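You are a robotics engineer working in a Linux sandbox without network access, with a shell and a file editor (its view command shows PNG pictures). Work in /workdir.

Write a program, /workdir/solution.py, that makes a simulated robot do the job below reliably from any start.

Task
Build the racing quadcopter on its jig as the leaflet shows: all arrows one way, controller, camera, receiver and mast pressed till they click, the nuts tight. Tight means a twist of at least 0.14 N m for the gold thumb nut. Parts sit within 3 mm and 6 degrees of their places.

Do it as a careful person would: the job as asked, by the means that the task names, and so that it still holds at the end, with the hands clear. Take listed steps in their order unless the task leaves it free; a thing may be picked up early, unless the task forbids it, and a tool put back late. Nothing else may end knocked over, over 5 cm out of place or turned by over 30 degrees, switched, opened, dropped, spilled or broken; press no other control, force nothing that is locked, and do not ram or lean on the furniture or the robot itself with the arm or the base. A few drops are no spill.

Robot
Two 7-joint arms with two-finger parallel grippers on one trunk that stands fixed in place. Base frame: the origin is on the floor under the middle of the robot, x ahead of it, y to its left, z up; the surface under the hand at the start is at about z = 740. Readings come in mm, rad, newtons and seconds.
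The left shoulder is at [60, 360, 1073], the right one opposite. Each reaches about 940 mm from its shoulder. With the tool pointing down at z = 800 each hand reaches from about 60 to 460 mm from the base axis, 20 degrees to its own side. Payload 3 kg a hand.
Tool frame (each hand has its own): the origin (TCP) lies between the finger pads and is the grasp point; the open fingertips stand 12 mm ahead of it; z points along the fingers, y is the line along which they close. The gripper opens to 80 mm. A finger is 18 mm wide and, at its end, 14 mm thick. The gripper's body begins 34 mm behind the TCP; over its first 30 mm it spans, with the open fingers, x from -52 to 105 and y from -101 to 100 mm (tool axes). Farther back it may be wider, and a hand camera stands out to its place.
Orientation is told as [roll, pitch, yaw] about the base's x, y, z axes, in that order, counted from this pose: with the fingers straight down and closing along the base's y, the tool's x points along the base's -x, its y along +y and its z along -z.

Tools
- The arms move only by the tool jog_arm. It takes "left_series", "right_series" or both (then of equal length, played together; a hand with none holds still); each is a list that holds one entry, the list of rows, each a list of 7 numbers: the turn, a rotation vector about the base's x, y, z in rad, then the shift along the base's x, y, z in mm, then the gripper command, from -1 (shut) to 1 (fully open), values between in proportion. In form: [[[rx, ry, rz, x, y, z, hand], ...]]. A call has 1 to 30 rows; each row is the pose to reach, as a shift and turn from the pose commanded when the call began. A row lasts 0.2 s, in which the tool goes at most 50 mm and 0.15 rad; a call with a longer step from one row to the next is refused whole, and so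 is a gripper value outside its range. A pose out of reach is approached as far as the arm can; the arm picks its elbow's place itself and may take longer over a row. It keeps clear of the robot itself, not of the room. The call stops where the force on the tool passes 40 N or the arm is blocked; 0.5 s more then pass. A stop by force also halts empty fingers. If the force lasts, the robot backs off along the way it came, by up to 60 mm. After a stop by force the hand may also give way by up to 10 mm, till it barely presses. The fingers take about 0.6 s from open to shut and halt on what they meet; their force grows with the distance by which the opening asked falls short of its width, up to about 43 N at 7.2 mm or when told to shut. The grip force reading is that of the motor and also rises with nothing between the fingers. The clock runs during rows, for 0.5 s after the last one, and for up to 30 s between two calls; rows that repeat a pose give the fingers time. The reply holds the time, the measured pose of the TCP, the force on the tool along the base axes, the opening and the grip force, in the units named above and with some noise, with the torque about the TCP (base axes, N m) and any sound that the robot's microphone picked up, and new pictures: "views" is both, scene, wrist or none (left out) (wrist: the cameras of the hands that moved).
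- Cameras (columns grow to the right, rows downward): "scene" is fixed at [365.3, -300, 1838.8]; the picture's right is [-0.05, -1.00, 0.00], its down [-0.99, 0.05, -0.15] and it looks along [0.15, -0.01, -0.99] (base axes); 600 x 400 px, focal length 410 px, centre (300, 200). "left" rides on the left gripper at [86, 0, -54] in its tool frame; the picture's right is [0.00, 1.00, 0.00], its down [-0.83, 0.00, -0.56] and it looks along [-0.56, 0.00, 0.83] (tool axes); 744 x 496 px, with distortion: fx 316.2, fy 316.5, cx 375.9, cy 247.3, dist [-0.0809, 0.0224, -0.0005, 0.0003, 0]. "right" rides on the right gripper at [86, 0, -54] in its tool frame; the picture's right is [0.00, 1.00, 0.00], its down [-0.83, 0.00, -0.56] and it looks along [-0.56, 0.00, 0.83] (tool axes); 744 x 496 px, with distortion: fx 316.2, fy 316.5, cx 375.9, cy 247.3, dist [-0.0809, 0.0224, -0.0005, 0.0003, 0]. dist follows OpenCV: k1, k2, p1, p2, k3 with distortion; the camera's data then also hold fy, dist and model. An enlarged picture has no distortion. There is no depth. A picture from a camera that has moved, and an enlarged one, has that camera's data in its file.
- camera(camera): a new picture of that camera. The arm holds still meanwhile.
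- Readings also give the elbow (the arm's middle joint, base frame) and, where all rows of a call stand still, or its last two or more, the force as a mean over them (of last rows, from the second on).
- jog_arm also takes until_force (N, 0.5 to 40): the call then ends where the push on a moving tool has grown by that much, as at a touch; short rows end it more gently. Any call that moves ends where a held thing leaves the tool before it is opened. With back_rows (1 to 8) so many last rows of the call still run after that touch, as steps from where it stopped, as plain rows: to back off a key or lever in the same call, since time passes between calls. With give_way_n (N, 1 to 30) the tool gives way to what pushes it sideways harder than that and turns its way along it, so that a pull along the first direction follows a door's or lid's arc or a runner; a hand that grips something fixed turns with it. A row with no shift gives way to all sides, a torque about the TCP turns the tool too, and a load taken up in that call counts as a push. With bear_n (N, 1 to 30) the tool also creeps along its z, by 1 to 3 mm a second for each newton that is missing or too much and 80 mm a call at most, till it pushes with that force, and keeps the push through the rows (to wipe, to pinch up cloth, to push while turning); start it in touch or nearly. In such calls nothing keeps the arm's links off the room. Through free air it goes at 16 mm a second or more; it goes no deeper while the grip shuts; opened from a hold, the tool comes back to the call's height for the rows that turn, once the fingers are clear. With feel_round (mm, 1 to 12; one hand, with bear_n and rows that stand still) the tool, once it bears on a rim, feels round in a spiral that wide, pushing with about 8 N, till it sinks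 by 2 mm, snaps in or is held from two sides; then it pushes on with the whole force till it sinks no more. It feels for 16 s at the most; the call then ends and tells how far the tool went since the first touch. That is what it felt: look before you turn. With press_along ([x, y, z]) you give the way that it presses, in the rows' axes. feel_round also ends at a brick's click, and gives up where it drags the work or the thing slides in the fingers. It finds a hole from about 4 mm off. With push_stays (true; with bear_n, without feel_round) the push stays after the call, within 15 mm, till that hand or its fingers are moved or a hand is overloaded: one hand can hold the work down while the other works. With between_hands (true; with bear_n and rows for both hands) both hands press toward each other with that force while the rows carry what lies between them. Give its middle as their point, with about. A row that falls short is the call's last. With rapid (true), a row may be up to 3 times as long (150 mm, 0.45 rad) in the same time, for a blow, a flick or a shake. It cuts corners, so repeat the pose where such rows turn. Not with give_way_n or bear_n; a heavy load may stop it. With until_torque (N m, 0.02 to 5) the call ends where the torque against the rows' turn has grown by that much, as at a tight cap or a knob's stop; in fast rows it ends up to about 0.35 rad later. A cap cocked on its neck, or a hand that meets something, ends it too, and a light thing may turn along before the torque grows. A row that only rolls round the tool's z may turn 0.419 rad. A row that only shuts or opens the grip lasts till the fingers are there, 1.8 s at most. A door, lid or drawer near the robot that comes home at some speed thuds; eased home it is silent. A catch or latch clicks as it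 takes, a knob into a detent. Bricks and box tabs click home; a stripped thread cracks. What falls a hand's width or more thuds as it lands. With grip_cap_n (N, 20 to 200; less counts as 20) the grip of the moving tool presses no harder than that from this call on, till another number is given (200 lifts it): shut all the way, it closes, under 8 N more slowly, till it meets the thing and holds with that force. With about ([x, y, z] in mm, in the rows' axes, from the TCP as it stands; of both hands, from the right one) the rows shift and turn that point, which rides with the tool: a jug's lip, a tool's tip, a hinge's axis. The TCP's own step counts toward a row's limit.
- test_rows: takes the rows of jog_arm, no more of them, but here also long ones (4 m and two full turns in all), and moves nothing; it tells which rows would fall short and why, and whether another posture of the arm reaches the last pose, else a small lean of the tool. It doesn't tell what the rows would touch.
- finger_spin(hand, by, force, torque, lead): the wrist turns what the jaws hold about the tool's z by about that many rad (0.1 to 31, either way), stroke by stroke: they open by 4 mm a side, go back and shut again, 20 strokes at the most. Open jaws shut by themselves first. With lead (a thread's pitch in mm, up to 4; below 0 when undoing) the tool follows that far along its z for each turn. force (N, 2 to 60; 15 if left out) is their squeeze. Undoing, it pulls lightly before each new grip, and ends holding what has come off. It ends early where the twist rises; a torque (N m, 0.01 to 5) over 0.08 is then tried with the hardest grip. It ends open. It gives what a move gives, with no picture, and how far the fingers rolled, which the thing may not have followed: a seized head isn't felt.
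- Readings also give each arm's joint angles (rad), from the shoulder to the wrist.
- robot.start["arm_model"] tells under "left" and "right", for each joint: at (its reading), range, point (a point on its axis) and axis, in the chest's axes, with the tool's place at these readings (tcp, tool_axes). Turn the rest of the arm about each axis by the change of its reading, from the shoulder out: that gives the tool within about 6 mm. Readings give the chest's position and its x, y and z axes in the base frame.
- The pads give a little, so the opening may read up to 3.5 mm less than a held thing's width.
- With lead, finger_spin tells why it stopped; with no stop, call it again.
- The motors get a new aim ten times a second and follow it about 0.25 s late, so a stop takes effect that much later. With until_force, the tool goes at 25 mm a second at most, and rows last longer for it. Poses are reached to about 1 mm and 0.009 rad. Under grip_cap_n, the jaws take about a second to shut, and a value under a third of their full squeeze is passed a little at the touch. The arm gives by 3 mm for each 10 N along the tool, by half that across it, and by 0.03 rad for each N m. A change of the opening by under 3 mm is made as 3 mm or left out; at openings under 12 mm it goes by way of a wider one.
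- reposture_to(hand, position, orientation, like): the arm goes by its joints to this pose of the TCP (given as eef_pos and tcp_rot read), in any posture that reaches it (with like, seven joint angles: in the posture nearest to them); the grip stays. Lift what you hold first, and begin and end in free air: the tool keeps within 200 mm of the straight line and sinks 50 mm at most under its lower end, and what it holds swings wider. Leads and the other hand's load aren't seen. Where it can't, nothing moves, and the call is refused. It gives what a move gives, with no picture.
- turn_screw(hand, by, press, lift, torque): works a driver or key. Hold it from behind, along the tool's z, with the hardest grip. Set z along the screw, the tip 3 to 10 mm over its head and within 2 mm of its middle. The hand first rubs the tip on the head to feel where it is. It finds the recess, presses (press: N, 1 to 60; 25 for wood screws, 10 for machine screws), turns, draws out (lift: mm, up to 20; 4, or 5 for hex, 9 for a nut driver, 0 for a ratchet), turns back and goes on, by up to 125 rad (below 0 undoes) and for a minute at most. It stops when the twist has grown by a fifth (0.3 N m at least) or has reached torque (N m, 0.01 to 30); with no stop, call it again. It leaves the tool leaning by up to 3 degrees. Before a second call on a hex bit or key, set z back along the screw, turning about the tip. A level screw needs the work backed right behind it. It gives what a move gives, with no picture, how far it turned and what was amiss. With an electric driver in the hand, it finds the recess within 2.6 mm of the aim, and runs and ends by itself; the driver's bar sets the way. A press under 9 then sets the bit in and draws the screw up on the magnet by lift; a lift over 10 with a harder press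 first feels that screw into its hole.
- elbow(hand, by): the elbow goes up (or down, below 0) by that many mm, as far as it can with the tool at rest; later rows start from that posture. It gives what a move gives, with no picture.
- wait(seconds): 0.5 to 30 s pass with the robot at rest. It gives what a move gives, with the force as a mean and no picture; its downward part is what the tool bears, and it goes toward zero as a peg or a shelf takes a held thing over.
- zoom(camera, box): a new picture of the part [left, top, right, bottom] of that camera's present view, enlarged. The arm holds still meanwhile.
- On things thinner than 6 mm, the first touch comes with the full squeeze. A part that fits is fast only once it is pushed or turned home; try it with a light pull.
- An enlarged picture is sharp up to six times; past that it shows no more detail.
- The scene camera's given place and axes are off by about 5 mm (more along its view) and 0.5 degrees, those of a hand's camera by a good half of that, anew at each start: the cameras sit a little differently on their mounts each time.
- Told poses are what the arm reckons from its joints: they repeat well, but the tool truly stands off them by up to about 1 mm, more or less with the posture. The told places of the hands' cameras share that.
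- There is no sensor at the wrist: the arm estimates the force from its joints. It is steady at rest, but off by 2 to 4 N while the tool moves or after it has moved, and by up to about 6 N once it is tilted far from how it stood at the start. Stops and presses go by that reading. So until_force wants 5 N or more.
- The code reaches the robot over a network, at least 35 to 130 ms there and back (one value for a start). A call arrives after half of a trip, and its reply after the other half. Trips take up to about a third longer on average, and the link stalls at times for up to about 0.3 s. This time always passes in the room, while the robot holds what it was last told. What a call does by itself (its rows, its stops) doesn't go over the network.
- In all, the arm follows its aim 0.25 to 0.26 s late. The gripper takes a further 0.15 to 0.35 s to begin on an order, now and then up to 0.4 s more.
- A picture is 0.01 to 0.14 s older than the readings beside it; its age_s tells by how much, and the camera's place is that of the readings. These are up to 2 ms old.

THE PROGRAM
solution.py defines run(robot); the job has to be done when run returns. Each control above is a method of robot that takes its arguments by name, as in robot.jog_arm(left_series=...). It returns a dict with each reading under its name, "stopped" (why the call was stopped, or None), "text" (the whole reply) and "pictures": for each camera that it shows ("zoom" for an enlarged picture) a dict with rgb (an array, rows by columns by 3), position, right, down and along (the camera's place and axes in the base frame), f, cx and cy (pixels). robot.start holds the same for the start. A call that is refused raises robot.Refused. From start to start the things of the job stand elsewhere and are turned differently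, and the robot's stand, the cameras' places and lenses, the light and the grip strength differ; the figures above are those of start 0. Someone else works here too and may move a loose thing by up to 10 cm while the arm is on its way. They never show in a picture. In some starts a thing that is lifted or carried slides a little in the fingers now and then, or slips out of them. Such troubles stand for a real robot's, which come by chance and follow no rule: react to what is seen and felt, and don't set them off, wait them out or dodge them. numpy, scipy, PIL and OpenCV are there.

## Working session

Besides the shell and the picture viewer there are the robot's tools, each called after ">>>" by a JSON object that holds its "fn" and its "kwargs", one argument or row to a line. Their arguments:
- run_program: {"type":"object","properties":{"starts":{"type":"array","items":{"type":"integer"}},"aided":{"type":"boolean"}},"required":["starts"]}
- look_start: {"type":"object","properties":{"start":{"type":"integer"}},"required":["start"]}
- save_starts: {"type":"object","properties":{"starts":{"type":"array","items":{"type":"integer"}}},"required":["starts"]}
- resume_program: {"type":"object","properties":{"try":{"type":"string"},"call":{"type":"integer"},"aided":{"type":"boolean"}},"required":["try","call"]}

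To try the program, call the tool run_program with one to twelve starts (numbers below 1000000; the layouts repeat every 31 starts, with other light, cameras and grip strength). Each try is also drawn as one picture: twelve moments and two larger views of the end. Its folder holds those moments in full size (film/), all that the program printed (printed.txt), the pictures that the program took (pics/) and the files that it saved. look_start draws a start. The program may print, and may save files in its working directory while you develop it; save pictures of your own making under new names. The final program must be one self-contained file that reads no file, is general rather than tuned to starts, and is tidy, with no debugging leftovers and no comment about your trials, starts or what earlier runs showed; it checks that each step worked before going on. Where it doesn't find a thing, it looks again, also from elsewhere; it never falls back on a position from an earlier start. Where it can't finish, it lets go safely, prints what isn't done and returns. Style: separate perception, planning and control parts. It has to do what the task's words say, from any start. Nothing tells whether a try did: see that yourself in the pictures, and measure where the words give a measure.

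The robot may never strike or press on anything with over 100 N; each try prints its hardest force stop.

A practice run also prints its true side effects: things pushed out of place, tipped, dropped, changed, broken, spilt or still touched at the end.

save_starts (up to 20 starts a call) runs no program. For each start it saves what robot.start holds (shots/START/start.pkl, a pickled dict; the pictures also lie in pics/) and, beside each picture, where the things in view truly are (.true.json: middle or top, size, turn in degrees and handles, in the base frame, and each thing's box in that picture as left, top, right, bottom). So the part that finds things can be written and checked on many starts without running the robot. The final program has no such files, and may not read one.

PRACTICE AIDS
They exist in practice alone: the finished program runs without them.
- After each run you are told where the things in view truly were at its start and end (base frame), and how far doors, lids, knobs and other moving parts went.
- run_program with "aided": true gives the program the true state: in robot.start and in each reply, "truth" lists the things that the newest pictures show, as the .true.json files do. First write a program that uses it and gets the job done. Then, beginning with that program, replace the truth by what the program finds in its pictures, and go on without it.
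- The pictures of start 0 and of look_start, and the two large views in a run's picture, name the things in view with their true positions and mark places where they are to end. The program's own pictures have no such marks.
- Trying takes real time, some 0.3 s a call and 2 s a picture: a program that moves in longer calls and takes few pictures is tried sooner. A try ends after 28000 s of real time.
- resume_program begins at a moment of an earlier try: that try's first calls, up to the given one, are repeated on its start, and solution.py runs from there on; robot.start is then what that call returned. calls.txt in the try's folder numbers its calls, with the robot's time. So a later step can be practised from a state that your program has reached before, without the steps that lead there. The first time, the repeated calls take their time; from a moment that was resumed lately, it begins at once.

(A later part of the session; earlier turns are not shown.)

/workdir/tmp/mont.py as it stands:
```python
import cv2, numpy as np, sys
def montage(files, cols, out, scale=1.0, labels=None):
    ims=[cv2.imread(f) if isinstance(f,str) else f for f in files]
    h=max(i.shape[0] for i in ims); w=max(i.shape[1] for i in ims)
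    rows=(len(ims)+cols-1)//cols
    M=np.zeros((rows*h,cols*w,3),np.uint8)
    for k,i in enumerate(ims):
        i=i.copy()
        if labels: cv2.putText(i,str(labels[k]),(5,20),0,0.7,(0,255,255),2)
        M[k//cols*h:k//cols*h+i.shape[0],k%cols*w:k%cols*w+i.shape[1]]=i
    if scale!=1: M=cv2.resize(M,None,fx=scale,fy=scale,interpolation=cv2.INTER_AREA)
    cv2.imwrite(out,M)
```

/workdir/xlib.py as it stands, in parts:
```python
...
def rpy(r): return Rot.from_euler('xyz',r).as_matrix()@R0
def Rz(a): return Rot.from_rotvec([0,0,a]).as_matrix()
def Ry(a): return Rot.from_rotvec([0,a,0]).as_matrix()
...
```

View /workdir/tmp/m.png

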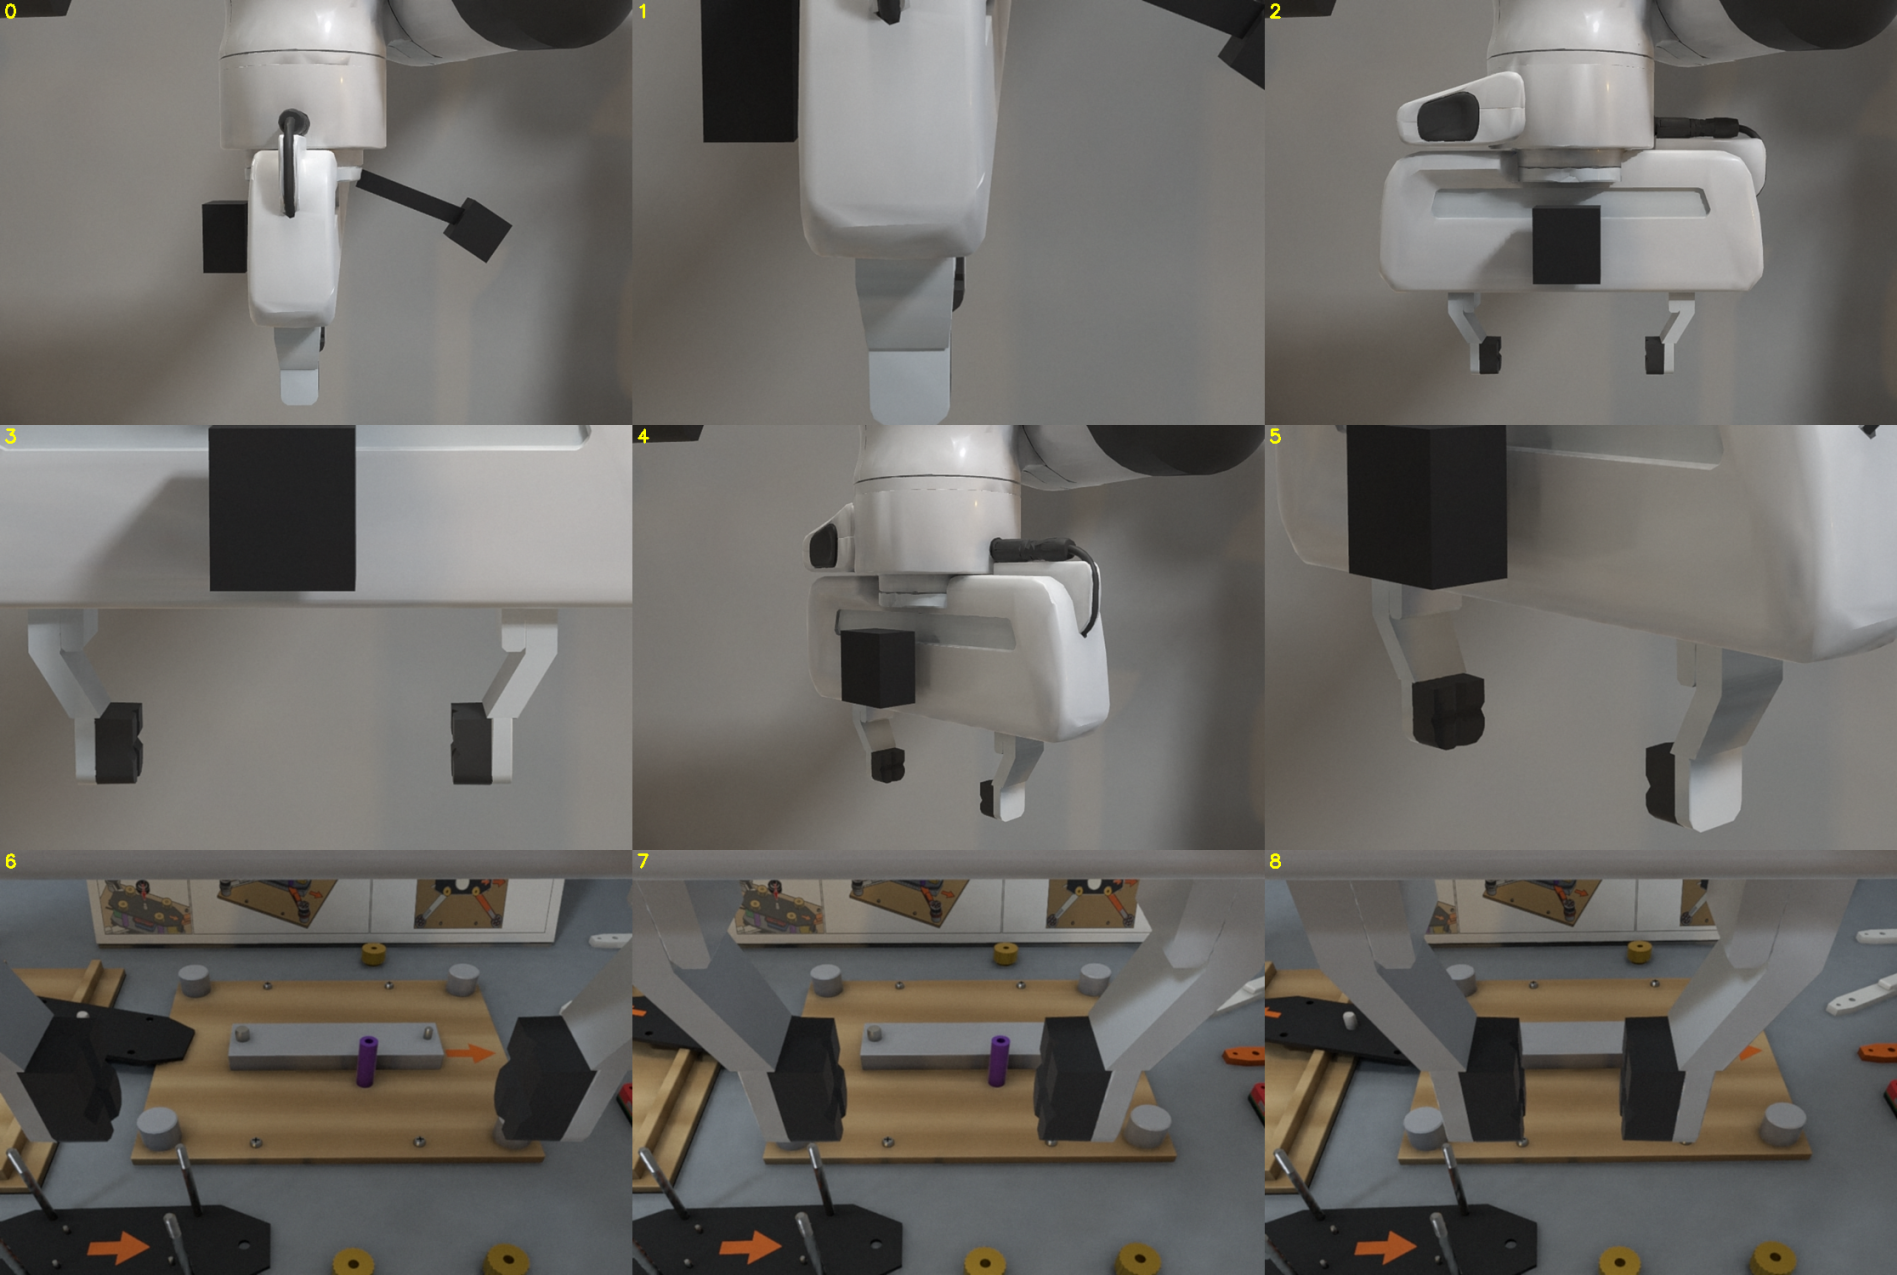

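```bash
cd /workdir
python3 - <<'E'
import json,glob,pickle,numpy as np,sys,cv2
from xlib import *
sys.path.insert(0,'tmp')
from mont import *
ims=[];rows=[]
allp={}
for s in range(31):
    d=pickle.load(open(f'shots/{s}/start.pkl','rb'))
    for h in ('left','right'):
        p=d['pictures'][h]; R=rpy(d[h+'_tcp_rot'])
        rows.append([*(R.T@(p['position']-d[h+'_eef_pos'])),*(R.T@p['along'])*1000,*(R.T@p['right'])*1000,p['f'],p['cx'],p['cy'],p['dist'][0]])
    if s<12: ims.append(cv2.resize(d['pictures']['right']['rgb'][330:450,180:580,::-1],None,fx=1.5,fy=1.5))
    for t in json.load(open(f'shots/{s}/pics/000_left.true.json'))['things']:
        allp.setdefault(t['name'],[]).append(t['centre']+[t['yaw'],s])
np.set_printoptions(suppress=True,precision=2,linewidth=150)
rows=np.array(rows); print(rows.mean(0)); print(rows.std(0))
for n,v in allp.items():
    v=np.array(v); r=np.hypot(v[:,0]-60,v[:,1]+360); l=np.hypot(v[:,0]-60,v[:,1]-360)
    print(n,len(v),v[:,:2].min(0),v[:,:2].max(0),'right>780:',(r>780).sum(),'both>780',((r>780)&(l>780)).sum(), 'max',np.minimum(r,l).max().round())
montage(ims,3,'tmp/m.png',0.7)
E
```

```text
[  86.11    0.04  -53.62 -562.25    0.01  826.97   -0.04 1000.     -0.03  316.2   375.9   247.3    -0.08]
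[0.64 0.66 0.7  0.72 1.   0.5  0.96 0.   0.91 0.   0.   0.   0.  ]
bottom plate 31 [ 457. -118.] [865. 252.] right>780: 23 both>780 7 max 878.0
orange motor arm 61 [ 340. -559.] [907. -76.] right>780: 2 both>780 2 max 866.0
white motor arm 62 [ 361. -591.] [ 904. -130.] right>780: 3 both>780 3 max 849.0
grey deck plate 31 [ 383. -219.] [755. 254.] right>780: 2 both>780 0 max 744.0
blue power board 31 [ 370. -665.] [ 934. -199.] right>780: 13 both>780 13 max 885.0
purple standoff 122 [ 342. -337.] [920. 297.] right>780: 46 both>780 19 max 876.0
top plate 31 [ 343. -210.] [860. 260.] right>780: 3 both>780 2 max 819.0
red flight controller 31 [ 396. -671.] [ 915. -190.] right>780: 4 both>780 4 max 855.0
yellow nose camera 31 [ 341. -673.] [ 937. -202.] right>780: 4 both>780 4 max 885.0
green tail receiver 31 [ 324. -682.] [ 877. -277.] right>780: 1 both>780 1 max 864.0
white compass mast 31 [428.  -9.] [916. 301.] right>780: 29 both>780 13 max 888.0
gold thumb nut 3 [ 795. -670.] [875. -58.] right>780: 2 both>780 2 max 872.0
```

View /workdir/tmp/m.png

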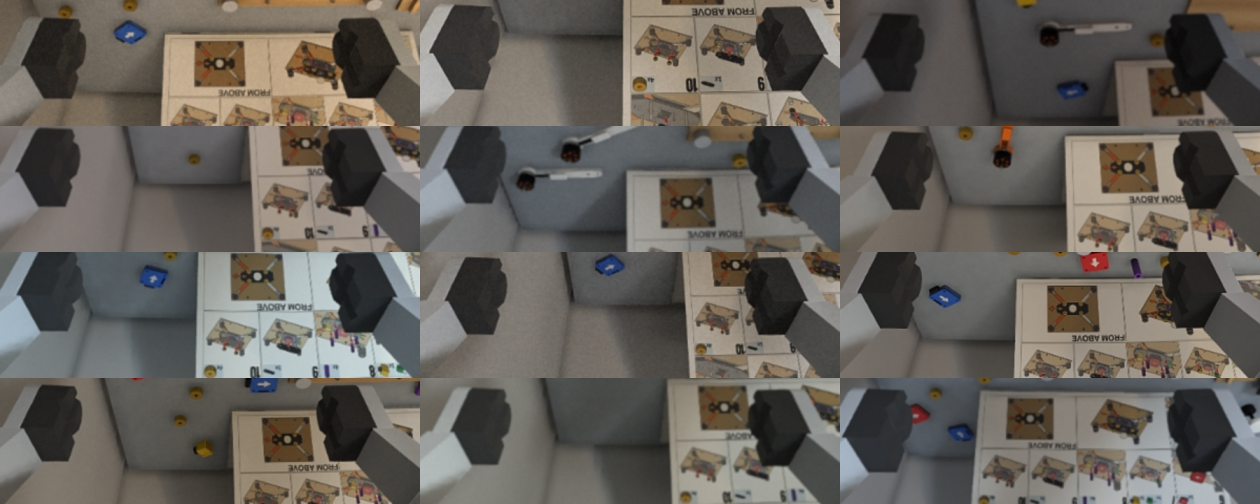

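```bash
cd /workdir; mkdir -p src; cat > tmp/rect.py <<'E'
import sys,pickle,numpy as np,cv2
sys.path.insert(0,'tmp'); sys.path.insert(0,'.')
from mont import montage
from xlib import *
o=pickle.load(open('runs/006_start4/survey.pkl','rb'))
X=[]
for v in o:
    p,R=v['pose']; X.append([v['hand']=='left',*(R.T@(v['pic']['position']-p)),*(R.T@v['pic']['along']*1000)])
X=np.array(X)
for k in (0,1): print(X[X[:,0]==k].mean(0).round(2),X[X[:,0]==k].std(0).round(2))
def rect(k,c,yaw,hx,hy,s,pitch=0):
    p=o[k]['pic']; R=Rz(np.radians(yaw))@Ry(np.radians(pitch))
    u,v=np.meshgrid(np.arange(-hx,hx,1/s),-np.arange(-hy,hy,1/s))
    P=np.stack([u,v,0*u],-1)@R.T+c-p['position']
    z=P@p['along']; U=p['f']*(P@p['right'])/z+p['cx']; V=p['f']*(P@p['down'])/z+p['cy']
    im=cv2.remap(p['rgb'][:,:,::-1].copy(),U.astype('f4'),V.astype('f4'),cv2.INTER_LINEAR)
    im=(255*(im/255.)**0.7).astype('u1')
    g=im.copy()
    for a in range(-120,121,10):
        cv2.line(g,(int((a+hx)*s),0),(int((a+hx)*s),9999),(0,255,255) if a%50==0 else (255,255,0),1)
        cv2.line(g,(0,int((hy-a)*s)),(9999,int((hy-a)*s)),(0,255,255) if a%50==0 else (255,255,0),1)
    return cv2.addWeighted(im,0.7,g,0.3,0)
montage([rect(31,[478,-3,743],-88,90,40,5),rect(36,[515,199,753],-166,90,40,5,9),rect(41,[669,60,757],83,90,40,5,-6),rect(18,[651,-376,746],-89,90,40,5),
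 rect(14,[588,-332,750],-179,45,20*1,10),rect(0,[370,-402,749],-13,45,20,10)],2,'tmp/m.png')
montage([rect(25,[660,-130,756],-90,130,110,3.5),rect(26,[660,-130,746],-90,130,110,3.5)],2,'tmp/m1.png')
E
python3 tmp/rect.py
```

```text
[ 0.0000e+00  8.6280e+01 -6.6000e-01 -5.4280e+01 -5.6219e+02 -6.3000e-01
  8.2700e+02] [0.   0.73 0.71 0.31 1.19 2.11 0.79]
[ 1.0000e+00  8.6350e+01 -3.9000e-01 -5.3030e+01 -5.6238e+02 -1.0000e-01
  8.2689e+02] [0.   0.52 0.34 0.29 0.4  0.91 0.27]
```

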